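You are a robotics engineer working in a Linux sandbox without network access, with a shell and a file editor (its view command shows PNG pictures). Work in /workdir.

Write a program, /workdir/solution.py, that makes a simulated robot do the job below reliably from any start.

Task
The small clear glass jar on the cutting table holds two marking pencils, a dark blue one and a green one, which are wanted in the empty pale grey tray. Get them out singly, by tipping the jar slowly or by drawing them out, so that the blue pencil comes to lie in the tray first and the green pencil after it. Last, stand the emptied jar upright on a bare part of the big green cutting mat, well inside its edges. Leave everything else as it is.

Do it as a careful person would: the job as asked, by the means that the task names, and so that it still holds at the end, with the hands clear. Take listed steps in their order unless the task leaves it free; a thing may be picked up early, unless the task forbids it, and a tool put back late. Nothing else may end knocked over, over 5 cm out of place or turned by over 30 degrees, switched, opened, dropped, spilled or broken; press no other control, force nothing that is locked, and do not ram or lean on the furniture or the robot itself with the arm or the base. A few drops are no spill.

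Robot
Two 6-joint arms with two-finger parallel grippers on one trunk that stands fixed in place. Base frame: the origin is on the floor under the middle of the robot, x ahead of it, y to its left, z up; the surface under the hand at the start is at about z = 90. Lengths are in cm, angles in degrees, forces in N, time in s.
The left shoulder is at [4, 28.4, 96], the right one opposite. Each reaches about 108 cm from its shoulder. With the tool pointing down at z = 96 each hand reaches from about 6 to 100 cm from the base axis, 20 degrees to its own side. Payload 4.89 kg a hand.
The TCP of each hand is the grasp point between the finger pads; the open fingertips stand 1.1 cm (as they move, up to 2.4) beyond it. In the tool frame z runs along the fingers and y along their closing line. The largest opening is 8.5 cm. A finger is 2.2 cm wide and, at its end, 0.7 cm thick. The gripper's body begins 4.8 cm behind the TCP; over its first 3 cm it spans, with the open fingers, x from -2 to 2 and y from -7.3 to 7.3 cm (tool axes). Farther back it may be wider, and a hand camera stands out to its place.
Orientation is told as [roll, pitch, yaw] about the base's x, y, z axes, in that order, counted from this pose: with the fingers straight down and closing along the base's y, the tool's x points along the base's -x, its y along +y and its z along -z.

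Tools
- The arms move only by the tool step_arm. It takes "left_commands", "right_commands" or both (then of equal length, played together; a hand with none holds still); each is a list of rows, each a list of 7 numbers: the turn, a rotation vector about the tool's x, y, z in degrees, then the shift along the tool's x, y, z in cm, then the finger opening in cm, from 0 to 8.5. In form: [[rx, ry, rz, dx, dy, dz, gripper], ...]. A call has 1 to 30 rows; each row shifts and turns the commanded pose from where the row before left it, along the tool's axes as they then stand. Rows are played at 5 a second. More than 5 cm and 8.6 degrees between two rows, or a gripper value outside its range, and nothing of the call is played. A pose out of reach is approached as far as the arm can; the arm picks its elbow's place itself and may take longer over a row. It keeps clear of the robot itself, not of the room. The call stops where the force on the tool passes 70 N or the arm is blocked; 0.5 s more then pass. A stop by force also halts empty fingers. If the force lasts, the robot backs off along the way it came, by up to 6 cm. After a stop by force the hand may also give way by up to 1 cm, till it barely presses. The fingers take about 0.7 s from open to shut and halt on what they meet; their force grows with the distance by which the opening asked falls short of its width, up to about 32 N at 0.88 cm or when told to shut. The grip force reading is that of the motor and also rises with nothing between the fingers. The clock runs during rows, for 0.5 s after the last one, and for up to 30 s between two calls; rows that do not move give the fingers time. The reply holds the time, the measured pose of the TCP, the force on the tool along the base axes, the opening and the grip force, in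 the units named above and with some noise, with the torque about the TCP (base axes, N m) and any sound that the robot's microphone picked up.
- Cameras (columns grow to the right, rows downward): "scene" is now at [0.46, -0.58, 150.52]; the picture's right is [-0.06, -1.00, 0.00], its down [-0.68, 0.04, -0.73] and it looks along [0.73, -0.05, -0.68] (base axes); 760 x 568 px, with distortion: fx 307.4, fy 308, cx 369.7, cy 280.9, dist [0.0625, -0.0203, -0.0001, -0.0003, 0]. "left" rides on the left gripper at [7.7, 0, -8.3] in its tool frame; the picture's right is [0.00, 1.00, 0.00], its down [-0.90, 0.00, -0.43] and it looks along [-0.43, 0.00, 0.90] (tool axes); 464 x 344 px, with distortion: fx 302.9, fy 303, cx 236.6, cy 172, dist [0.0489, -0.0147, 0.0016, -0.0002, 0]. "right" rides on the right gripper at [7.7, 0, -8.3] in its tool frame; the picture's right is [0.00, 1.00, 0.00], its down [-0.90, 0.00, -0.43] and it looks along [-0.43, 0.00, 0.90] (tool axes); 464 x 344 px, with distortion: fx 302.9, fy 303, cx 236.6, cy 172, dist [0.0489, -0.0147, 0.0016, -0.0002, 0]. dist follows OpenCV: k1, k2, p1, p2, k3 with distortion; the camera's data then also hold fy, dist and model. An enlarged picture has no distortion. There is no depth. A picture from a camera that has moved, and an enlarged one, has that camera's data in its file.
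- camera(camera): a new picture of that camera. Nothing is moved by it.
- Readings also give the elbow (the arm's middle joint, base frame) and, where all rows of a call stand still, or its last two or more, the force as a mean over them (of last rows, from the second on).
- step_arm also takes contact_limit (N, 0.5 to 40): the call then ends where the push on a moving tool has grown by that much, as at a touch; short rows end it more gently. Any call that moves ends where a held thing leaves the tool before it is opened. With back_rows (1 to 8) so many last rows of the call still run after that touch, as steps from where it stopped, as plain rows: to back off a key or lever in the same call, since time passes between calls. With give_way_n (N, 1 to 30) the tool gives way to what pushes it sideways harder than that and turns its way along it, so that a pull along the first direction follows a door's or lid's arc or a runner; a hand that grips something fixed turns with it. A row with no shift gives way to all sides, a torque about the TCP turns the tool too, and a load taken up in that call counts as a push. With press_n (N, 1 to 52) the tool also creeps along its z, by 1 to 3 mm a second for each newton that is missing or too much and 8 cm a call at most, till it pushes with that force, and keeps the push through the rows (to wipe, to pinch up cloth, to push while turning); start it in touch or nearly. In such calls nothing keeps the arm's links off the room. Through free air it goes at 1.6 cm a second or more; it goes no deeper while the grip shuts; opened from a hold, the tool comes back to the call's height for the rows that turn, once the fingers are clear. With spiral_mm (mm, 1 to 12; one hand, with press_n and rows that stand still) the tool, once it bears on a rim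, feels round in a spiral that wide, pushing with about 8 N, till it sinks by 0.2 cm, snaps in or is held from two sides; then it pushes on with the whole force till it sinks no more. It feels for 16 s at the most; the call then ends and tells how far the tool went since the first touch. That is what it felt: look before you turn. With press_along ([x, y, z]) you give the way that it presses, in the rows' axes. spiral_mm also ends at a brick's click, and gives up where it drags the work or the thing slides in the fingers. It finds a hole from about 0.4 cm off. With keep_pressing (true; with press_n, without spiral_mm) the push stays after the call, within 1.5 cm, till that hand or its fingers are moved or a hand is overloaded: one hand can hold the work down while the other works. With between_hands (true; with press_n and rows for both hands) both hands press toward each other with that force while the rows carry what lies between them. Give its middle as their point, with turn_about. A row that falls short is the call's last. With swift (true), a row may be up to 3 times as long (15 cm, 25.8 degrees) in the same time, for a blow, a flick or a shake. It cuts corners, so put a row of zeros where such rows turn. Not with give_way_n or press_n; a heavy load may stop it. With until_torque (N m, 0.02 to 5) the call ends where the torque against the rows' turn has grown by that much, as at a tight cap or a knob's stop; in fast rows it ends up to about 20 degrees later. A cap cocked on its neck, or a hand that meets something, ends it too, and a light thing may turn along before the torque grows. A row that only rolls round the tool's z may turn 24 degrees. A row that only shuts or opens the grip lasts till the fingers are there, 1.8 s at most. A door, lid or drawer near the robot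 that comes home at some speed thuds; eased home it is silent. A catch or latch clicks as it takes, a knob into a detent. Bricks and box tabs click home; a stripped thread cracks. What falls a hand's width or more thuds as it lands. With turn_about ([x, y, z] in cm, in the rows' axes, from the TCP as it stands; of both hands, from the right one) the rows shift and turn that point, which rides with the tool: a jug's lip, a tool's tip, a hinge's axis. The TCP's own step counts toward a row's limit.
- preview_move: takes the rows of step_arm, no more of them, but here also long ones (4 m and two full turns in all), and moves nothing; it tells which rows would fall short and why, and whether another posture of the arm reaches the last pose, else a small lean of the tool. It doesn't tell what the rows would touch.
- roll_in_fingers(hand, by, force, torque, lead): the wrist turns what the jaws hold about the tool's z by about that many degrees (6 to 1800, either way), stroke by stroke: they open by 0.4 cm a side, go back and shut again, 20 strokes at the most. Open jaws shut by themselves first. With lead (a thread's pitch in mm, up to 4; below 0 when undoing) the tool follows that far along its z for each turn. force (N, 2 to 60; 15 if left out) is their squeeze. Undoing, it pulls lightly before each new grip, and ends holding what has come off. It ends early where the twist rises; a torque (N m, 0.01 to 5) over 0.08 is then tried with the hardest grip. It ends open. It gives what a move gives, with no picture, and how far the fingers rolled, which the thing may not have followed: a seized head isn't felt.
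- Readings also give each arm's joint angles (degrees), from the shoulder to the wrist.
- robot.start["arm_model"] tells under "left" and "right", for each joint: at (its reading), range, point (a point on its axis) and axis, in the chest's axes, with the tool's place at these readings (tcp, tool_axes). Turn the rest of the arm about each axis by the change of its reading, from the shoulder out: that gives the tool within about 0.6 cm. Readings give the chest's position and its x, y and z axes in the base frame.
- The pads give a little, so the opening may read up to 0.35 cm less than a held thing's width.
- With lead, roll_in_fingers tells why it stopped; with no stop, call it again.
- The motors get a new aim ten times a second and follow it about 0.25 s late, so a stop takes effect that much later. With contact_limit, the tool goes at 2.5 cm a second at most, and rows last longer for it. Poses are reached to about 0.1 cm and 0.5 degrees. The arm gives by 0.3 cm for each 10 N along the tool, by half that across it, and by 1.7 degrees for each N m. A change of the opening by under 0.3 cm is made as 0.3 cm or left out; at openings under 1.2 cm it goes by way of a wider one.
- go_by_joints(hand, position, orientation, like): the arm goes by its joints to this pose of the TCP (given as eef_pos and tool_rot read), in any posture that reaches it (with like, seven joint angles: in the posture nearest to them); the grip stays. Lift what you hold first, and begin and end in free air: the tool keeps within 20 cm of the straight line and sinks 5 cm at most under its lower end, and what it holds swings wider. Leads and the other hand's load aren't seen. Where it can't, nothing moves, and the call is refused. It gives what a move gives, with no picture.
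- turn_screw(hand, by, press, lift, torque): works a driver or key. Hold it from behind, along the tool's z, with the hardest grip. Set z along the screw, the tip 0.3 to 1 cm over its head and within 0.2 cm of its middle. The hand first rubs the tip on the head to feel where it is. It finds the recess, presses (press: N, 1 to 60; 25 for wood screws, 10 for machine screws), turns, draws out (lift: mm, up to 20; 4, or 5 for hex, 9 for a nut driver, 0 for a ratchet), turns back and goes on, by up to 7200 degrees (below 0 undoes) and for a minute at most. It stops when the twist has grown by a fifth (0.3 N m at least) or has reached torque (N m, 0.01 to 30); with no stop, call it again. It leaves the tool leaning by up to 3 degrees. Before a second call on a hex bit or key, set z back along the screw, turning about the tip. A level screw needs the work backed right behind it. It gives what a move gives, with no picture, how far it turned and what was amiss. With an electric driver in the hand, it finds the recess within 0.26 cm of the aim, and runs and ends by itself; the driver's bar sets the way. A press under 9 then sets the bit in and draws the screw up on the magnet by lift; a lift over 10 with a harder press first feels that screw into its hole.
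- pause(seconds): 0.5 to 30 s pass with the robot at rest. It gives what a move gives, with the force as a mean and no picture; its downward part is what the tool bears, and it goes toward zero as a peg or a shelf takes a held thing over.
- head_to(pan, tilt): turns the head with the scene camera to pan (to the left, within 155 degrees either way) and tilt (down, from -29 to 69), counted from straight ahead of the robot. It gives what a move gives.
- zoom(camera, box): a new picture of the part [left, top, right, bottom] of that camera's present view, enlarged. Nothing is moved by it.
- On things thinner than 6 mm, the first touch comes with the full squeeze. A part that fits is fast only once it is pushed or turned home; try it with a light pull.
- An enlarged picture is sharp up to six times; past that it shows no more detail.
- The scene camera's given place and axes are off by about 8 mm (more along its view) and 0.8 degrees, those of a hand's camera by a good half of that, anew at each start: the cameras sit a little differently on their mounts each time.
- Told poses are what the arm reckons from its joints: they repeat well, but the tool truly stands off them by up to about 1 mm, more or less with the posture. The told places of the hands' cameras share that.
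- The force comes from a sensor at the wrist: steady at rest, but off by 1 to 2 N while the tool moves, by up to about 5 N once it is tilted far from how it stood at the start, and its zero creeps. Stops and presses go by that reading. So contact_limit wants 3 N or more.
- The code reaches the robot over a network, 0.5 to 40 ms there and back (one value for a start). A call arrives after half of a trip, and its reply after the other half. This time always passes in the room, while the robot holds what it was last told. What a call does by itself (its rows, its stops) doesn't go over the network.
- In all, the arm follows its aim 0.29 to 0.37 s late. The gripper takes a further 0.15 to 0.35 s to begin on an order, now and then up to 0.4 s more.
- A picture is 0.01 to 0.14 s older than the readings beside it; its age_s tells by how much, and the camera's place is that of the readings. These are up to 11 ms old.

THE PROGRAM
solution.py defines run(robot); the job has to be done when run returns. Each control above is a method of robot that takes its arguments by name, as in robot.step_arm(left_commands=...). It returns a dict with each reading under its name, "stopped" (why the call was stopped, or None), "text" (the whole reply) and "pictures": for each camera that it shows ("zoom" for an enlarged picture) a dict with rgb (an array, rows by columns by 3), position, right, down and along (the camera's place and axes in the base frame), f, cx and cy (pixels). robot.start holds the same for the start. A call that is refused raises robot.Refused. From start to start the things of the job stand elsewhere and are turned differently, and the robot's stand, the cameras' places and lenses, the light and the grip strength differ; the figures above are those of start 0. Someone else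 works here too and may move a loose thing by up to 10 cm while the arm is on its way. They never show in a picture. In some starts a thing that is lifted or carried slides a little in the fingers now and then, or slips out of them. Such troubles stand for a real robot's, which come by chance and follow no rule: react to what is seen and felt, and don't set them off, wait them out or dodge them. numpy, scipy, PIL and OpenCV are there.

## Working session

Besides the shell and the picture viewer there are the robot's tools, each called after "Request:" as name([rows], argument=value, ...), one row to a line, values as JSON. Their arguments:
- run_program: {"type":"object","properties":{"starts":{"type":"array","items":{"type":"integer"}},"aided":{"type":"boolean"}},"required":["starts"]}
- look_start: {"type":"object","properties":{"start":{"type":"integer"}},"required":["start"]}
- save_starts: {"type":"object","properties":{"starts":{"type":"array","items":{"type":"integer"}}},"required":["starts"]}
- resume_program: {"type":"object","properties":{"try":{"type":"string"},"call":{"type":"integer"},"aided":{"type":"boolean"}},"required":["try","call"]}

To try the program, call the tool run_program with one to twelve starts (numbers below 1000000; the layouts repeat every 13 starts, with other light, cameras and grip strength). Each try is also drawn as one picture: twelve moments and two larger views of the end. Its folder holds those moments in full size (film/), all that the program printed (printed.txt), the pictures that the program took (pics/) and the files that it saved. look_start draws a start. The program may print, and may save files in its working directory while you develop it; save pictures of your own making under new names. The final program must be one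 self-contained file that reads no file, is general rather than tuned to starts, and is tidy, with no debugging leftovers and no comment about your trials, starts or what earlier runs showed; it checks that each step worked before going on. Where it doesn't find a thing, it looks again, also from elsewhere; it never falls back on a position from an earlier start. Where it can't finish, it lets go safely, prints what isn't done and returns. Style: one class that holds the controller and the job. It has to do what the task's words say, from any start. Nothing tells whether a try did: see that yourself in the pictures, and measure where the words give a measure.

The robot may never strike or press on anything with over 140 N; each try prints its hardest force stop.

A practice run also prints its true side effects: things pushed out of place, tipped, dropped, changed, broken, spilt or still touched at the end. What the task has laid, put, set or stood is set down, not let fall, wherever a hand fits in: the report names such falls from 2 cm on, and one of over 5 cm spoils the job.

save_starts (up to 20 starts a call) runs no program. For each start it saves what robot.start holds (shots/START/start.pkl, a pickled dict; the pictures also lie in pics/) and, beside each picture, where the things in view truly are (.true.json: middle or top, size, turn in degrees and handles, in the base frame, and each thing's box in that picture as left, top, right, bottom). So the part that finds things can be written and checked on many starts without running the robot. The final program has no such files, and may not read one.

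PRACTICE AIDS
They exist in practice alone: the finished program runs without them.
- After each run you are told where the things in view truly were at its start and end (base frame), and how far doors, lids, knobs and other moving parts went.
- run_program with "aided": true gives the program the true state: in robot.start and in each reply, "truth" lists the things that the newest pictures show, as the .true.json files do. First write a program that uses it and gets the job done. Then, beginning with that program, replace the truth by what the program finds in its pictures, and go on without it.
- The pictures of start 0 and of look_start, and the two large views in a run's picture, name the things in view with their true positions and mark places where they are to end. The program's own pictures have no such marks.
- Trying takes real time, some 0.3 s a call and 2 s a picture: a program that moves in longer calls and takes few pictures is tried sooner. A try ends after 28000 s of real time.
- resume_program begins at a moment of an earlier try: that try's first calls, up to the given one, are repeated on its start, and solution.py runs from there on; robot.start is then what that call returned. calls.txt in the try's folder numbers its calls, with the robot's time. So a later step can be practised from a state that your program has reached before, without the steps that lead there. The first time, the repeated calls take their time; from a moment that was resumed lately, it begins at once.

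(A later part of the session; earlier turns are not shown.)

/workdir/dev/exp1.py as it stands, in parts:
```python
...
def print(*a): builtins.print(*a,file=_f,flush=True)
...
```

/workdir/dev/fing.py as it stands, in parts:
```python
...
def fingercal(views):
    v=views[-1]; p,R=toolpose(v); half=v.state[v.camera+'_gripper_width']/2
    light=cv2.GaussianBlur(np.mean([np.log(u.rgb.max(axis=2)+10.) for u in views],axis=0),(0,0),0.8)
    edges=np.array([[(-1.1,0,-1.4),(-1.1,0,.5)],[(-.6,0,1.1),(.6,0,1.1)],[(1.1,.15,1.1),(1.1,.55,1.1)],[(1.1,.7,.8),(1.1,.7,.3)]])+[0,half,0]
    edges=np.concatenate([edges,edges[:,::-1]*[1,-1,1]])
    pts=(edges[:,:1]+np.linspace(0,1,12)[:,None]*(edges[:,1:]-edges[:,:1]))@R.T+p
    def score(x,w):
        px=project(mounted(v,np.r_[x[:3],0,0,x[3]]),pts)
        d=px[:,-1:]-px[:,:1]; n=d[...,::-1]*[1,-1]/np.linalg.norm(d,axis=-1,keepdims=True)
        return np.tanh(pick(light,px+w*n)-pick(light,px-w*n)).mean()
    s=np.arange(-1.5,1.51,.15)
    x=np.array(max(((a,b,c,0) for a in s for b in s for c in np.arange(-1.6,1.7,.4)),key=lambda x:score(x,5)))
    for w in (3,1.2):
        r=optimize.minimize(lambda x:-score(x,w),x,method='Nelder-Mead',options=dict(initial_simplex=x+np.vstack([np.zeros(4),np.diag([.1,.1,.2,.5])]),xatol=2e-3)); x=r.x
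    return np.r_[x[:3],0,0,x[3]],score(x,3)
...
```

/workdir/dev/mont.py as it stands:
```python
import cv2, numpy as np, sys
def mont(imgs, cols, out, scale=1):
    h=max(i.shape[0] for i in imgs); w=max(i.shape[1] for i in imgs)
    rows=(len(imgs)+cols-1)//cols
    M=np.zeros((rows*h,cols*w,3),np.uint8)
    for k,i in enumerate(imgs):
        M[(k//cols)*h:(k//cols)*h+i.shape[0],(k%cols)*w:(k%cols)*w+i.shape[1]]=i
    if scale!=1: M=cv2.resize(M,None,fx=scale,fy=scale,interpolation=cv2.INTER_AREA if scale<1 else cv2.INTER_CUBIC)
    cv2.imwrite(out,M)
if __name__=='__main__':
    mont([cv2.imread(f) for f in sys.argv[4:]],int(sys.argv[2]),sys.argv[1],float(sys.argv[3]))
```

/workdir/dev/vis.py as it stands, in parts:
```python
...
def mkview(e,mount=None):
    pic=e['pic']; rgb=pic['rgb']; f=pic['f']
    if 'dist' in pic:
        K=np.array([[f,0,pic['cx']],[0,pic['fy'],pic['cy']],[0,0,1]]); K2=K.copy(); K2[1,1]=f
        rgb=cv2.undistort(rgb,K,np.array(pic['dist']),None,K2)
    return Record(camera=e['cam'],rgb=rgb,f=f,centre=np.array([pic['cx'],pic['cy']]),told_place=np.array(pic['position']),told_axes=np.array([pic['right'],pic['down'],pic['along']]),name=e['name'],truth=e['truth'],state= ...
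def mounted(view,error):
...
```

View /workdir/dev/a.png

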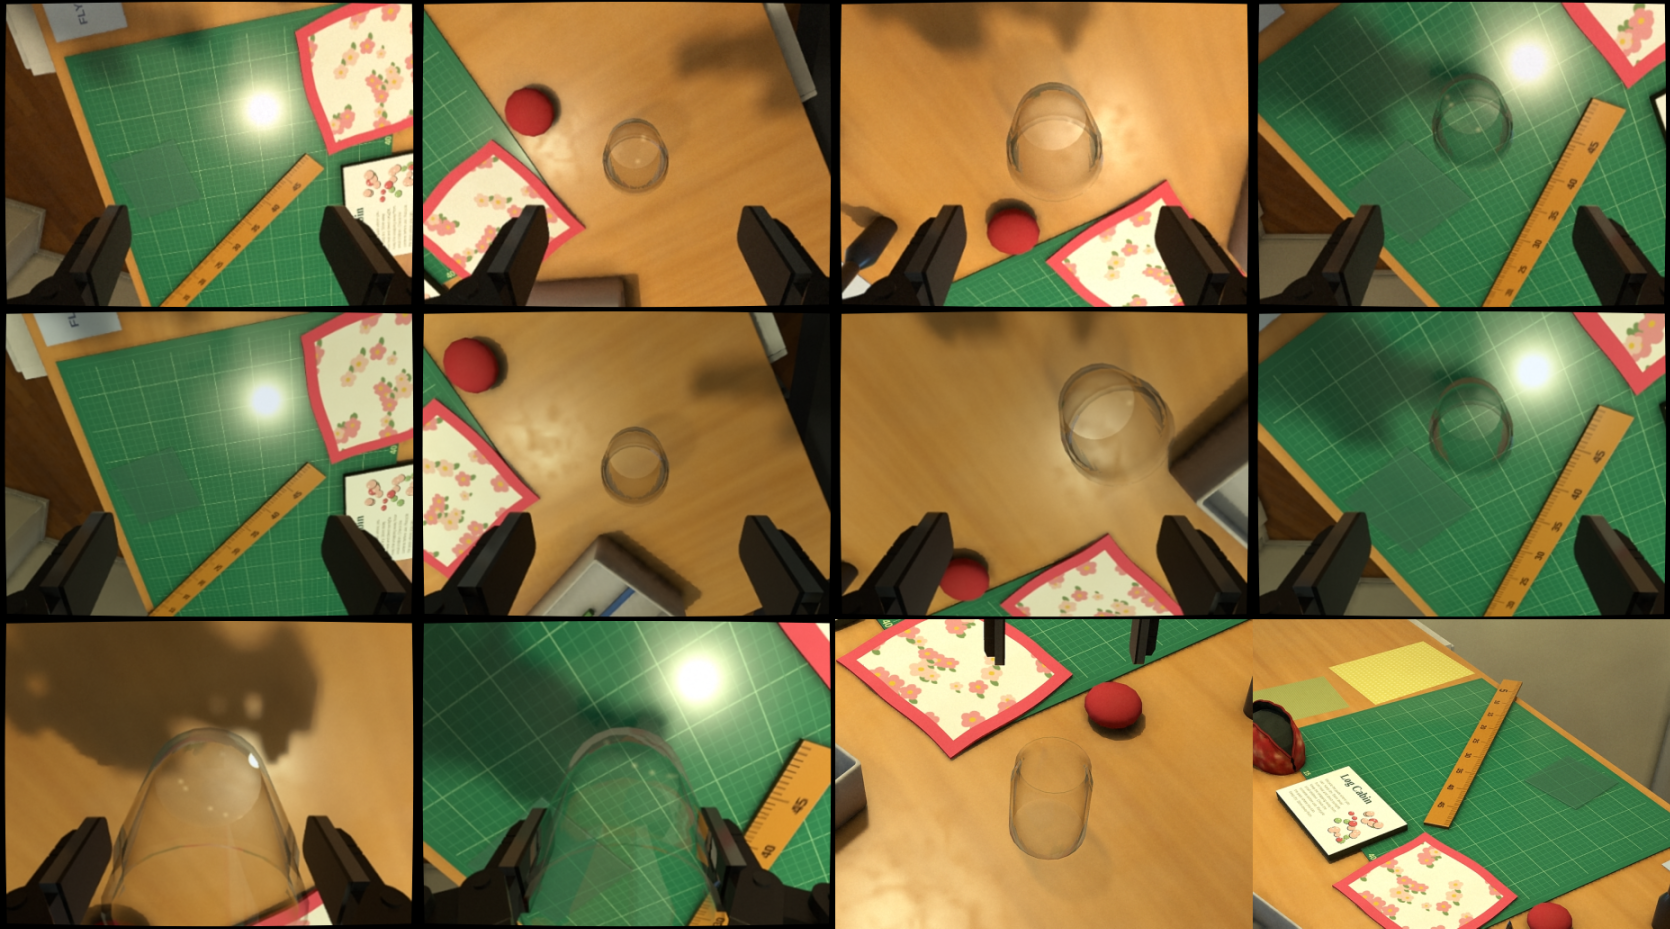

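```bash
cd /workdir && cat > src/1_head.py <<'E'
"""Draws two marking pencils out of a glass jar, lays them in a tray (blue, then green) and stands
the empty jar on a bare part of the cutting mat.

Things are found by fitting their shapes to calibrated pictures, and each is looked at again just
before the hand closes on it or goes into it. Lengths are in cm and angles in degrees, in the base
frame. A pose is a pair (place of the TCP, matrix whose columns are the tool's axes).
"""
from types import SimpleNamespace as Record

import cv2
import numpy as np
from scipy import ndimage
from scipy.spatial.transform import Rotation

UP = np.array([0.0, 0.0, 1.0])
TOOL_DOWN = np.diag([-1.0, 1.0, -1.0])
HANDS = ("left", "right")

TABLE = 90.0
SAFE_HEIGHT = TABLE + 23.0      # from here up the hand clears all that stands on the table
OPEN = 8.5
CAMERA_ON_TOOL = np.array([7.7, 0.0, -8.3])
CAMERA_VIEW = np.array([-0.43, 0.0, 0.903])

PENCIL_LENGTH, PENCIL_CONE, PENCIL_RADIUS = 14.0, 1.7, 0.6
JAR_RADIUS, JAR_SHOULDER, JAR_HEIGHT, JAR_FLOOR = 3.4, 7.4, 9.0, 0.5
TRAY_HALF = np.array([16.5, 7.5])
TRAY_HEIGHT, TRAY_WALL = 6.0, 0.35
MAT_TOP = TABLE + 0.3


def unit(v):
    return v / np.maximum(np.linalg.norm(v, axis=-1, keepdims=True), 1e-9)


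def spin(axis, degrees):
    return Rotation.from_rotvec(degrees * unit(np.asarray(axis, float)), degrees=True).as_matrix()


def angle_about(a, b, axis):
    """The turn about a unit axis that takes a toward b."""
    return np.degrees(np.arctan2(np.cross(a, b) @ axis, a @ b - (a @ axis) * (b @ axis)))


def heading(v):
    return np.degrees(np.arctan2(v[1], v[0]))


def level(degrees):
    """Level unit vectors with these headings."""
    angle = np.radians(degrees)
    return np.stack([np.cos(angle), np.sin(angle), 0 * angle], axis=-1)


def facing(yaw, tilt=0.0):
    """Tool axes with the fingers raised from straight down by tilt, toward the heading yaw."""
    return Rotation.from_euler("yz", [-tilt, yaw], degrees=True).as_matrix() @ TOOL_DOWN


def at_height(place, z):
    return np.array([place[0], place[1], z], float)


def lattice(*axes):
    return np.stack(np.meshgrid(*axes, indexing="ij"), axis=-1)


def ramp(value, low, high):
    return np.clip((value - low) / (high - low), 0.0, 1.0)


def disc(diameter):
    return cv2.getStructuringElement(cv2.MORPH_ELLIPSE, (int(diameter) // 2 * 2 + 1,) * 2)


def best_fit(score, start, spans, steps, rounds=4):
    """Maximises score (which rates rows of parameters) on ever finer grids: the best row and its value."""
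    best, spans, steps = np.array(start, float), np.array(spans, float), np.array(steps, float)
    for _ in range(rounds):
        counts = np.round(spans / steps)
        trials = best + lattice(*[np.arange(-n, n + 1) for n in counts]).reshape(-1, len(best)) * steps
        values = np.concatenate([score(trials[i:i + 2000]) for i in range(0, len(trials), 2000)])
        best, spans, steps = trials[values.argmax()], np.where(counts > 0, steps, 0), steps / 2
    return best, values.max()

E
cat > src/4_see.py <<'E'
    # ---------------------------------------------------------------- pictures

    def as_view(self, camera, picture):
        """A picture without distortion, with its camera's corrected place and the part that shows the room."""
        rgb, f = picture["rgb"], picture["f"]
        clear = np.ones(rgb.shape[:2], np.uint8)
        if "dist" in picture:
            lens = np.array([[f, 0, picture["cx"]], [0, picture["fy"], picture["cy"]], [0, 0, 1]])
            ideal = np.array([[f, 0, picture["cx"]], [0, f, picture["cy"]], [0, 0, 1]])
            maps = cv2.initUndistortRectifyMap(lens, np.array(picture["dist"]), None, ideal,
                                               rgb.shape[1::-1], cv2.CV_32FC1)
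            rgb = cv2.remap(rgb, *maps, cv2.INTER_LINEAR, borderMode=cv2.BORDER_REPLICATE)
            clear = cv2.remap(clear, *maps, cv2.INTER_NEAREST)
        axes = np.array([picture["right"], picture["down"], picture["along"]])
        view = Record(rgb=rgb, f=f, centre=np.array([picture["cx"], picture["cy"]]), axes=axes, clear=clear,
                      place=picture["position"] + self.mount_error.get(camera, np.zeros(3)) @ axes)
        view.red, view.green, view.blue = np.log(cv2.GaussianBlur(rgb.astype(np.float32), (0, 0), 0.8) + 8).transpose(2, 0, 1)
        if camera in HANDS:
            place, tool = self.pose(camera)
            for box in self.hand_boxes(self.state[camera + "_gripper_width"])[:4]:
                for mirror in ([1, 1, 1], [1, -1, 1]):
                    corners = (lattice(*box.T).reshape(-1, 3) * mirror) @ tool.T + place
                    cv2.fillConvexPoly(clear, cv2.convexHull(self.project(view, corners).astype(np.int32)), 0)
        return view

    @staticmethod
    def project(view, points):
        local = (points - view.place) @ view.axes.T
        return view.centre + view.f * local[..., :2] / np.maximum(local[..., 2:], 0.1)

    @staticmethod
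    def scale(view, point):
        """Pixels per cm at a point."""
        return view.f / max((point - view.place) @ view.axes[2], 5.0)

    def read(self, view, image, points):
        """An image's values where these points show in it; NaN where they are out of sight."""
        pixels = np.moveaxis(self.project(view, points), -1, 0)[::-1]
        return ndimage.map_coordinates(np.where(view.clear > 0, image, np.nan), pixels, order=1, cval=np.nan)

    @staticmethod
    def mean_seen(values, least=0.5):
        """The mean along the last axis of what is in sight; it sinks where less than a share least is."""
        return np.nansum(values, axis=-1) / np.maximum((~np.isnan(values)).sum(axis=-1), least * values.shape[-1])

    def fit_mount(self, hand, views):
        """A hand camera's shift on its mount, from the dark outline of the open pads: shift and match."""
        view, (place, tool) = views[-1], self.pose(hand)
        light = np.mean([np.maximum(v.red, v.green) for v in views], axis=0)
        edges = np.array([[(-1.2, 0, -1.5), (-1.2, 0, 0.4)], [(-0.7, 0, 0.95), (0.5, 0, 0.95)],
                          [(1.0, 0.15, 0.95), (1.0, 0.55, 0.95)], [(1.0, 0.7, 0.65), (1.0, 0.7, 0.15)]])
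        edges += [0, self.state[hand + "_gripper_width"] / 2, 0]
        edges = np.concatenate([edges, edges[:, ::-1] * [1, -1, 1]])
        points = np.linspace(edges[:, 0], edges[:, 1], 10, axis=1) @ tool.T + place

        def contrast(shifts, gap):
            pixels = self.project(view, points - (shifts @ view.axes)[:, None, None])
            outward = gap * unit(pixels[..., -1:, :] - pixels[..., :1, :])[..., ::-1] * [1, -1]
            outside, inside = (ndimage.map_coordinates(light, np.moveaxis(p, -1, 0)[::-1], order=1, mode="nearest")
                               for p in (pixels + outward, pixels - outward))
            return np.tanh(outside - inside).mean(axis=(1, 2))

        rough, match = best_fit(lambda s: contrast(s, 4), np.zeros(3), [1.5, 1.5, 2.4], [0.12, 0.12, 0.3], 2)
        return best_fit(lambda s: contrast(s, 1.2), rough, [0.2, 0.2, 0.4], [0.04, 0.04, 0.08], 3)[0], match

    # ---------------------------------------------------------------- the tray in pictures

    @staticmethod
    def greyness(view):
        return (ramp(view.blue - view.red, -0.75, -0.45) * ramp(view.blue - view.red, 0.45, 0.25)
                * ramp(np.abs(view.green - view.red), 0.3, 0.2) * ramp(view.green, 3.4, 3.8))

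    @staticmethod
    def tray_outline(rows, inset, viewpoint=None):
        """Points round the rim for rows (x, y, yaw); from a viewpoint, walls that face it count from their foot."""
        long, short = np.linspace(-15.5, 15.5, 14), np.linspace(-6.5, 6.5, 7)
        half = TRAY_HALF - inset
        local = np.array([(u, side * half[1], 0, side) for side in (-1, 1) for u in long]
                         + [(side * half[0], v, side, 0) for side in (-1, 1) for v in short])
        axes = np.stack([level(rows[:, 2]), level(rows[:, 2] + 90)], axis=1)
        points = (rows * [1, 1, 0] + [0, 0, TABLE + TRAY_HEIGHT])[:, None] + local[:, :2] @ axes
        if viewpoint is not None:
            points[..., 2] -= TRAY_HEIGHT * (((viewpoint - points) * (local[:, 2:] @ axes)).sum(axis=-1) > 0)
        return points

    def fit_tray(self, views, near, span):
        """The tray within span of a place: a grey box whose pale rim stands out. None if it isn't there."""
        greys = [self.greyness(view) for view in views]

        def grey_box(rows):
            total = 0
            for view, grey in zip(views, greys):
                inside = np.concatenate([self.tray_outline(rows, 1.2), self.tray_outline(rows, 4.5)[:, ::2]], axis=1)
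                total += self.mean_seen(self.read(view, grey, inside) - 0.5)
                total -= self.mean_seen(self.read(view, grey, self.tray_outline(rows, -1.2, view.place)) - 0.5)
            return total / len(views)

        def rim(rows):
            total = 0
            for view, grey in zip(views, greys):
                top, outside = self.tray_outline(rows, 0.17), self.tray_outline(rows, -0.3)
                step = self.read(view, view.blue, top) - self.read(view, view.blue, outside)
                total += self.mean_seen(np.tanh(step / 0.5) * self.read(view, grey, top))
            return total / len(views)

        rough, fill = best_fit(grey_box, [near[0], near[1], 0], [span, span, 90], [1.5, 1.5, 7.5], 2)
        (x, y, yaw), match = best_fit(rim, rough, [2.4, 2.4, 6], [0.3, 0.3, 1.5], 3)
        self.note("tray", fill, match)
        if fill < 0.5 or match < 0.3:
            return None
        return Record(centre=np.array([x, y, TABLE + TRAY_WALL]), yaw=yaw)

    # ---------------------------------------------------------------- the jar in pictures

    def glassiness(self, view, near):
        """Thin lines that are darker and greyer than their surroundings, as glass is where it is seen edge-on."""
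        size = int(1.1 * self.scale(view, near)) * 2 + 1
        around = np.log(cv2.medianBlur(view.rgb, size).astype(np.float32) + 8).transpose(2, 0, 1)
        darker = np.maximum(around[0], around[1]) - np.maximum(view.red, view.green)
        greyer = np.ptp(around, axis=0) - np.ptp([view.red, view.green, view.blue], axis=0)
        return ramp(darker + 0.7 * np.minimum(greyer, 2 * darker + 0.1), 0.03, 0.3)

    @staticmethod
    def jar_outline(bases, axes, inset, viewpoint):
        """Points on the silhouettes of jars with these bases and axes, that far inside them."""
        offset = viewpoint - bases
        height = (offset * axes).sum(axis=1, keepdims=True)
        front = unit(offset - height * axes + 1e-6)[:, None]
        side, axes = np.cross(axes[:, None], front), axes[:, None]
        limit = np.arccos(np.minimum(JAR_RADIUS / np.linalg.norm(offset - height * axes[:, 0], axis=1), 1))[:, None]
        ring = np.broadcast_to(np.linspace(-np.pi, np.pi, 30, endpoint=False), (len(bases), 30))
        angles = np.concatenate([ring, np.repeat(limit, 5, axis=1), np.repeat(-limit, 5, axis=1)], axis=1)[..., None]
        at_top = (np.abs(ring) > limit) == (height > JAR_HEIGHT / 2)
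        walls = np.broadcast_to(np.tile(np.linspace(1.2, JAR_SHOULDER - 0.8, 5), 2), (len(bases), 10))
        heights = np.concatenate([np.where(at_top, JAR_SHOULDER, 0.6), walls], axis=1)[..., None]
        points = bases[:, None] + heights * axes + JAR_RADIUS * (np.cos(angles) * front + np.sin(angles) * side)
        sight = unit(points - viewpoint)
        outward = np.cos(angles) * front + np.sin(angles) * side
        outward[:, :30] += np.where(at_top, 0.3, -0.3)[..., None] * axes * 0
        outward = unit(outward - (outward * sight).sum(axis=-1, keepdims=True) * sight)
        return points - inset * outward

    def jar_match(self, views, glass, bases, axes):
        total = 0
        for view, lines in zip(views, glass):
            outside, edge, band = (self.read(view, lines, self.jar_outline(bases, axes, inset, view.place))
                                   for inset in (-0.3, 0.1, 0.25))
            total += self.mean_seen((edge + band) / 2 - outside)
        return total / len(views)

    def fit_jar(self, views, near, span):
        """The upright jar within span of a place, with how well it matches."""
        glass = [self.glassiness(view, at_height(near, TABLE + 4)) for view in views]

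        def upright(rows):
            bases = np.c_[rows, np.full(len(rows), TABLE)]
            return self.jar_match(views, glass, bases, np.broadcast_to(UP, bases.shape))

        place, match = best_fit(upright, near[:2], [span, span], [0.25, 0.25], 3)
        return Record(base=at_height(place, TABLE), axis=UP, match=match)

    # ---------------------------------------------------------------- the pencils in pictures

    def pencil_paint(self, view, colour, near):
        """How much each pixel looks like part of a narrow thing in a pencil's colour."""
        warmth = view.red - view.green
        if colour == "blue":
            tint = view.blue - np.maximum(view.red, view.green)
            allowed = ramp(view.blue - view.green + 0.3 * (4.4 - view.green), -0.2, 0.0) * ramp(warmth, 0.6, 0.45)
        else:
            tint = 2 * view.green - view.red - view.blue
            allowed = ramp(view.blue - view.green, -0.35, -0.5) * ramp(warmth, -0.6, -0.45)
        narrow = cv2.morphologyEx(tint, cv2.MORPH_TOPHAT, disc(2.8 * self.scale(view, near)))
        return ramp(narrow, 0.08, 0.35) * allowed

    def pencil_match(self, views, paints, middles, axes):
        """How well painted shafts with these middles and axes fit the views."""
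        half = (PENCIL_LENGTH - PENCIL_CONE) / 2
        shafts = middles[:, None] + np.linspace(0.3 - half, half - 0.3, 16)[:, None] * axes[:, None]
        total = 0
        for view, paint in zip(views, paints):
            side = unit(np.cross(axes, middles - view.place))[:, None]
            left, right, off_left, off_right = (self.read(view, paint, shafts + gap * side)
                                                for gap in (-0.3, 0.3, -0.85, 0.85))
            total += self.mean_seen((left + right) / 2 - 0.3 * np.nan_to_num(off_left + off_right))
        return total / len(views)

    def fit_pencil(self, views, colour, near, span):
        """The pencil of this colour within span of a place, in any position, with how well it matches."""
        paints = [self.pencil_paint(view, colour, at_height(near, TABLE + 6)) for view in views]
        across = np.arange(-span, span, 0.4)
        cells = lattice(near[0] + across, near[1] + across, TABLE + np.arange(0.6, 14, 0.4)).reshape(-1, 3)
        votes = np.sort([np.nan_to_num(self.read(v, paint, cells)) for v, paint in zip(views, paints)], axis=0)
        votes = votes[:-1].mean(axis=0)
        ends = cells[np.argsort(-votes)[:600][self.random.integers(0, np.clip((votes > 0.3).sum(), 2, 600), (2, 4000))]]
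        middles, axes = ends.mean(axis=0), unit(ends[1] - ends[0] + 1e-6)
        best = self.pencil_match(views, paints, middles, axes).argmax()
        middle, axis = middles[best], axes[best]
        side = unit(np.cross(axis, views[0].place - middle))
        frame = np.array([axis, side, np.cross(axis, side)])

        def shaft(rows):
            return middle + rows[:, :3] @ frame, unit(axis + rows[:, 3:] @ frame[1:])

        row, match = best_fit(lambda rows: self.pencil_match(views, paints, *shaft(rows)), np.zeros(5),
                              [2.4, 0.3, 0.3, 0.06, 0.06], [0.6, 0.3, 0.3, 0.06, 0.06])
        middle, axis = (part[0] for part in shaft(row[None]))
        return Record(colour=colour, middle=middle, axis=axis * np.copysign(1, axis[2]), match=match)

E
cat > src/2_arm.py <<'E'

class PencilJob:
    """The controller of both arms and the job done with them."""

    def __init__(self, robot):
        self.robot = robot
        self.state = robot.start
        self.mount_error = {}
        self.random = np.random.default_rng(0)

    def note(self,*a): self.last=a

    def pose(self, hand):
        turn = Rotation.from_euler("xyz", self.state[hand + "_tool_rot"], degrees=True)
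        return np.array(self.state[hand + "_eef_pos"]), turn.as_matrix() @ TOOL_DOWN

    @staticmethod
    def fingertip(opening):
        """How far the fingertips stand beyond the TCP."""
        return np.sqrt(5.75 ** 2 - (opening / 2 - 0.55) ** 2) - 3.35

    def hand_boxes(self, opening):
        """Low and high corners of boxes round one half (y > 0) of the hand, from the fingertip back."""
        tip, pad = self.fingertip(opening), opening / 2
        return np.array([[(-1.1, pad, tip - 1.3), (1.1, pad + 0.75, tip)],
                         [(-1.1, pad, tip - 3.8), (1.1, pad + 1.3, tip - 1.3)],
                         [(-1.4, pad, tip - 5.8), (1.4, pad + 3.3, tip - 3.8)],
                         [(-2.0, 0, -7.8), (2.0, min(pad + 4.9, 7.4), tip - 5.8)],
                         [(-4.0, 0, -24.0), (4.0, 7.0, -7.8)],
                         [(0, 0, -11.5), (10.0, 2.3, -6.0)]])

E
cat > dev/t.py <<'E'
import sys,pickle,glob,time,os
import numpy as np,cv2
sys.path.insert(0,'/workdir/dev')
from mont import mont
exec(''.join(open(f).read() for f in sorted(glob.glob('/workdir/src/*.py'))))
RUNS=['runs/004_start0']+[f'runs/005_start{i}' for i in range(1,13)]
def load(run):
    log=pickle.load(open('/workdir/'+run+'/log.pkl','rb')); E={e['name']:e for e in log}
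    st=pickle.load(open('/workdir/shots/%s/start.pkl'%run.split('start')[1],'rb'))
    J=PencilJob(Record(start=st))
    def view(n):
        e=E[n]; J.state=e['state']; v=J.as_view(e['cam'],e['pic']); v.truth=e['truth']; return v
    for h,c in(('left','L'),('right','R')):
        J.mount_error[h],m=J.fit_mount(h,[view(f'cal{c}{k}') for k in range(4)])
    return J,view
def thing(v,name): return [t for t in v.truth if t['name']==name]
def fm(a,n=2): return '['+' '.join(f'{x:+.{n}f}' for x in np.ravel(a))+']'
E
cat > dev/t1.py <<'E'
from t import *
for run in RUNS:
    J,view=load(run); s=view('scene'); tr=thing(s,'tea tray')[0]; line=run[-7:]
    for names,near,span in((['scene'],[55,5],35),(['blue_laid'],tr['centre'],12),(['blue_over'],tr['centre'],12),(['green_laid','green_over'],tr['centre'],12)):
        t=time.time(); r=J.fit_tray([view(n) for n in names],np.array(near)+1.3,span)
        line+=' | '+(fm(np.r_[r.centre[:2]-tr['centre'][:2],(r.yaw-tr['yaw']+90)%180-90],1) if r else 'none')+' %.2f %.2f'%J.last[1:]
    print(line)
for run in RUNS:
    J,view=load(run); line=run[-7:]
    for names,near,span in((['scene_mid'],[50,0],30),(['blue_view0','blue_view1'],None,14),(['jar_view0','jar_view1'],None,14),(['jar_pre'],None,12),(['jar_at'],None,4),(['jar_left'],None,10)):
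        vs=[view(n) for n in names]; c=np.array(thing(vs[0],'pencil jar')[0]['centre'])
        r=J.fit_jar(vs,np.array(near) if near else c+[1.1,-.7,0],span)
        line+=' | '+fm(r.base[:2]-c[:2],1)+' %.2f'%r.match
    r=J.fit_jar([view('calR0'),view('calR3')],c+[-5,0,0],12)
    print(line,'| absent %.2f'%r.match)
E
cd dev; export OMP_NUM_THREADS=1 OPENBLAS_NUM_THREADS=1; time timeout 550 python3 -u t1.py
```

```text
_start0 | [-0.3 -0.7 +0.4] 0.99 0.57 | [-0.1 -0.1 +0.4] 0.93 0.80 | [+0.0 +0.1 +0.8] 0.92 0.89 | [-0.2 -0.1 +0.8] 0.94 0.85
_start1 | [-1.6 +0.2 +0.9] 0.97 0.53 | [-0.1 -0.3 +0.5] 0.90 0.77 | [-0.1 -0.1 +0.9] 0.88 0.73 | [-0.1 -0.3 +0.5] 0.88 0.77
_start2 | [+0.4 -1.2 +1.0] 0.99 0.55 | [+0.2 +0.0 +0.6] 0.95 0.80 | [+0.3 +0.0 +1.4] 0.90 0.78 | [+0.2 +0.0 +0.6] 0.93 0.81
_start3 | [-0.8 -0.5 +0.4] 1.00 0.51 | [-0.1 -0.0 +0.4] 0.94 0.80 | [+0.0 +0.0 +0.4] 0.91 0.77 | [+0.0 +0.0 +0.4] 0.92 0.80
_start4 | [+1.4 +2.1 +0.0] 0.97 0.35 | [-0.3 +0.2 +0.0] 0.94 0.83 | [-0.1 +0.1 +0.8] 0.94 0.81 | [-0.1 +2.9 +0.4] 0.93 0.75
_start5 | [+0.7 -0.9 +0.5] 0.95 0.55 | [+0.1 +0.6 +0.1] 0.82 0.79 | [+0.1 +0.5 +0.5] 0.83 0.81 | [+0.1 +0.6 +0.1] 0.81 0.80
_start6 | [-0.9 -1.3 +1.2] 0.97 0.35 | [+0.1 +0.3 +0.1] 1.00 0.77 | [+0.1 +0.2 +0.1] 1.00 0.91 | [+0.1 +0.2 +0.1] 1.00 0.83
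_start7 | [+0.5 +0.5 +0.1] 0.94 0.45 | [-0.1 +0.2 +0.5] 0.92 0.75 | [-0.1 +0.2 +0.9] 0.89 0.81 | [-0.1 +0.2 +0.5] 0.91 0.78
_start8 | [+1.0 +1.9 +1.4] 1.00 0.30 | [+0.0 -0.1 -0.1] 0.94 0.77 | [+0.1 -0.0 -0.1] 0.96 0.81 | [+0.0 -0.1 -0.1] 0.95 0.75
_start9 | [+1.2 -0.6 -0.4] 0.99 0.52 | [+0.1 -0.1 +0.0] 0.97 0.77 | [+0.2 -0.1 -0.4] 0.95 0.77 | [+0.1 -0.1 +0.0] 0.96 0.80
start10 | [-1.3 -0.8 +0.2] 0.97 0.62 | [-0.3 +0.0 +0.2] 0.85 0.81 | [-0.1 +0.1 +0.2] 0.94 0.92 | [-0.4 +0.0 +0.2] 0.88 0.84
start11 | [+0.5 +0.2 -0.1] 0.94 0.42 | [-2.4 +2.5 +0.2] 0.88 0.71 | [-0.1 +0.1 -0.1] 0.94 0.88 | [-2.2 +2.3 +0.2] 0.91 0.78
start12 | [-0.6 -0.5 -0.4] 0.95 0.56 | [-0.1 +0.2 -0.4] 0.95 0.77 | [+0.0 +0.2 -0.4] 0.97 0.85 | [-0.1 +0.2 +0.0] 0.94 0.83
_start0 | [-0.4 -0.8] 0.41 | [-0.0 +0.2] 0.35 | [-0.1 -0.2] 0.37 | [+0.0 -0.2] 0.43 | [+0.0 -0.1] 0.29 | [-0.1 -0.4] 0.26 | absent 0.14
_start1 | [-1.3 +0.3] 0.45 | [-0.3 +0.0] 0.31 | [+0.1 -0.0] 0.43 | [-0.0 -0.0] 0.42 | [+0.2 -0.2] 0.57 | [+0.0 -0.1] 0.29 | absent 0.14
_start2 | [+0.5 -1.5] 0.45 | [+0.2 +0.3] 0.39 | [-0.1 -0.2] 0.43 | [-0.0 -0.1] 0.41 | [-0.1 +0.2] 0.39 | [+0.1 -0.1] 0.30 | absent 0.14
_start3 | [-0.7 -0.3] 0.41 | [-0.0 +0.0] 0.33 | [+0.0 -0.1] 0.33 | [+0.0 -0.0] 0.35 | [+0.4 +0.0] 0.35 | [-0.0 -0.1] 0.31 | absent 0.14
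_start4 | [+0.7 +0.1] 0.45 | [-0.1 +0.0] 0.33 | [+0.0 -0.1] 0.40 | [+0.1 -0.2] 0.44 | [+0.2 -0.1] 0.40 | [-0.2 -0.3] 0.29 | absent 0.11
_start5 | [+0.7 -0.9] 0.45 | [-0.1 +0.2] 0.25 | [-0.0 +0.1] 0.33 | [+0.2 -0.0] 0.37 | [+0.1 -0.2] 0.37 | [+0.8 -0.1] 0.24 | absent 0.08
_start6 | [-0.9 -0.9] 0.35 | [+0.2 +0.1] 0.30 | [-0.1 -0.0] 0.32 | [+3.4 -0.7] 0.32 | [+0.1 -0.0] 0.31 | [-0.3 -0.1] 0.26 | absent 0.12
_start7 | [+0.0 +0.3] 0.43 | [-0.1 +0.1] 0.30 | [+0.0 -0.3] 0.37 | [+0.1 -0.3] 0.44 | [+0.0 -0.3] 0.45 | [+0.0 -0.4] 0.29 | absent 0.09
_start8 | [+1.1 +1.4] 0.42 | [+0.0 -0.1] 0.28 | [-0.1 -0.1] 0.34 | [+0.5 -0.8] 0.40 | [+0.4 -0.0] 0.53 | [-0.2 +0.1] 0.30 | absent 0.08
_start9 | [+1.0 -0.7] 0.40 | [-0.1 -0.0] 0.29 | [+0.0 +0.1] 0.41 | [+0.1 +0.1] 0.44 | [-0.0 -0.3] 0.35 | [-0.2 -0.1] 0.27 | absent 0.16
start10 | [-1.1 -0.9] 0.40 | [-0.0 +0.2] 0.28 | [+0.0 +0.2] 0.27 | [+0.1 +0.1] 0.33 | [+0.0 -0.1] 0.32 | [-0.0 +0.1] 0.22 | absent 0.15
start11 | [+0.5 -0.4] 0.46 | [-0.1 +0.0] 0.28 | [-0.0 -0.1] 0.32 | [-0.0 -0.1] 0.38 | [+0.0 +0.0] 0.34 | [-0.3 -0.1] 0.25 | absent 0.15
start12 | [-0.5 -0.2] 0.38 | [+13.3 -13.1] 0.31 | [-0.1 -0.0] 0.32 | [+0.1 -0.2] 0.36 | [+0.2 -0.0] 0.26 | [+0.1 -0.1] 0.20 | absent 0.13
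real	1m1.147s
user	1m0.356s
sys	0m1.040s
```

```bash
cd /workdir; ls; ls src dev runs; cat src/1_head.py src/2_arm.py
```

```text
dev
pics
runs
shots
solution.py
src
start0
dev:
a.png
b.png
base.py
c.png
col.py
core.py
ev.py
exp1.py
exp2.py
fing.py
kin.py
mont.py
mounts.pkl
mounts2.pkl
show.py
slide.py
t.py
t1.py
vis.py

runs:
002_start0
003_start0
004_start0
005_start1
005_start10
005_start11
005_start12
005_start2
005_start3
005_start4
005_start5
005_start6
005_start7
005_start8
005_start9
006_start5

src:
1_head.py
2_arm.py
4_see.py
"""Draws two marking pencils out of a glass jar, lays them in a tray (blue, then green) and stands
the empty jar on a bare part of the cutting mat.

Things are found by fitting their shapes to calibrated pictures, and each is looked at again just
before the hand closes on it or goes into it. Lengths are in cm and angles in degrees, in the base
frame. A pose is a pair (place of the TCP, matrix whose columns are the tool's axes).
"""
from types import SimpleNamespace as Record

import cv2
import numpy as np
from scipy import ndimage
from scipy.spatial.transform import Rotation

UP = np.array([0.0, 0.0, 1.0])
TOOL_DOWN = np.diag([-1.0, 1.0, -1.0])
HANDS = ("left", "right")

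TABLE = 90.0
SAFE_HEIGHT = TABLE + 23.0      # from here up the hand clears all that stands on the table
OPEN = 8.5
CAMERA_ON_TOOL = np.array([7.7, 0.0, -8.3])
CAMERA_VIEW = np.array([-0.43, 0.0, 0.903])

PENCIL_LENGTH, PENCIL_CONE, PENCIL_RADIUS = 14.0, 1.7, 0.6
JAR_RADIUS, JAR_SHOULDER, JAR_HEIGHT, JAR_FLOOR = 3.4, 7.4, 9.0, 0.5
TRAY_HALF = np.array([16.5, 7.5])
TRAY_HEIGHT, TRAY_WALL = 6.0, 0.35
MAT_TOP = TABLE + 0.3


def unit(v):
    return v / np.maximum(np.linalg.norm(v, axis=-1, keepdims=True), 1e-9)


def spin(axis, degrees):
    return Rotation.from_rotvec(degrees * unit(np.asarray(axis, float)), degrees=True).as_matrix()


def angle_about(a, b, axis):
    """The turn about a unit axis that takes a toward b."""
    return np.degrees(np.arctan2(np.cross(a, b) @ axis, a @ b - (a @ axis) * (b @ axis)))


def heading(v):
    return np.degrees(np.arctan2(v[1], v[0]))


def level(degrees):
    """Level unit vectors with these headings."""
    angle = np.radians(degrees)
    return np.stack([np.cos(angle), np.sin(angle), 0 * angle], axis=-1)


def facing(yaw, tilt=0.0):
    """Tool axes with the fingers raised from straight down by tilt, toward the heading yaw."""
    return Rotation.from_euler("yz", [-tilt, yaw], degrees=True).as_matrix() @ TOOL_DOWN


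def at_height(place, z):
    return np.array([place[0], place[1], z], float)


def lattice(*axes):
    return np.stack(np.meshgrid(*axes, indexing="ij"), axis=-1)


def ramp(value, low, high):
    return np.clip((value - low) / (high - low), 0.0, 1.0)


def disc(diameter):
    return cv2.getStructuringElement(cv2.MORPH_ELLIPSE, (int(diameter) // 2 * 2 + 1,) * 2)


def best_fit(score, start, spans, steps, rounds=4):
    """Maximises score (which rates rows of parameters) on ever finer grids: the best row and its value."""
    best, spans, steps = np.array(start, float), np.array(spans, float), np.array(steps, float)
    for _ in range(rounds):
        counts = np.round(spans / steps)
        trials = best + lattice(*[np.arange(-n, n + 1) for n in counts]).reshape(-1, len(best)) * steps
        values = np.concatenate([score(trials[i:i + 2000]) for i in range(0, len(trials), 2000)])
        best, spans, steps = trials[values.argmax()], np.where(counts > 0, steps, 0), steps / 2
    return best, values.max()


class PencilJob:
    """The controller of both arms and the job done with them."""

    def __init__(self, robot):
        self.robot = robot
        self.state = robot.start
        self.mount_error = {}
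        self.random = np.random.default_rng(0)

    def note(self,*a): self.last=a

    def pose(self, hand):
        turn = Rotation.from_euler("xyz", self.state[hand + "_tool_rot"], degrees=True)
        return np.array(self.state[hand + "_eef_pos"]), turn.as_matrix() @ TOOL_DOWN

    @staticmethod
    def fingertip(opening):
        """How far the fingertips stand beyond the TCP."""
        return np.sqrt(5.75 ** 2 - (opening / 2 - 0.55) ** 2) - 3.35

    def hand_boxes(self, opening):
        """Low and high corners of boxes round one half (y > 0) of the hand, from the fingertip back."""
        tip, pad = self.fingertip(opening), opening / 2
        return np.array([[(-1.1, pad, tip - 1.3), (1.1, pad + 0.75, tip)],
                         [(-1.1, pad, tip - 3.8), (1.1, pad + 1.3, tip - 1.3)],
                         [(-1.4, pad, tip - 5.8), (1.4, pad + 3.3, tip - 3.8)],
                         [(-2.0, 0, -7.8), (2.0, min(pad + 4.9, 7.4), tip - 5.8)],
                         [(-4.0, 0, -24.0), (4.0, 7.0, -7.8)],
                         [(0, 0, -11.5), (10.0, 2.3, -6.0)]])
```

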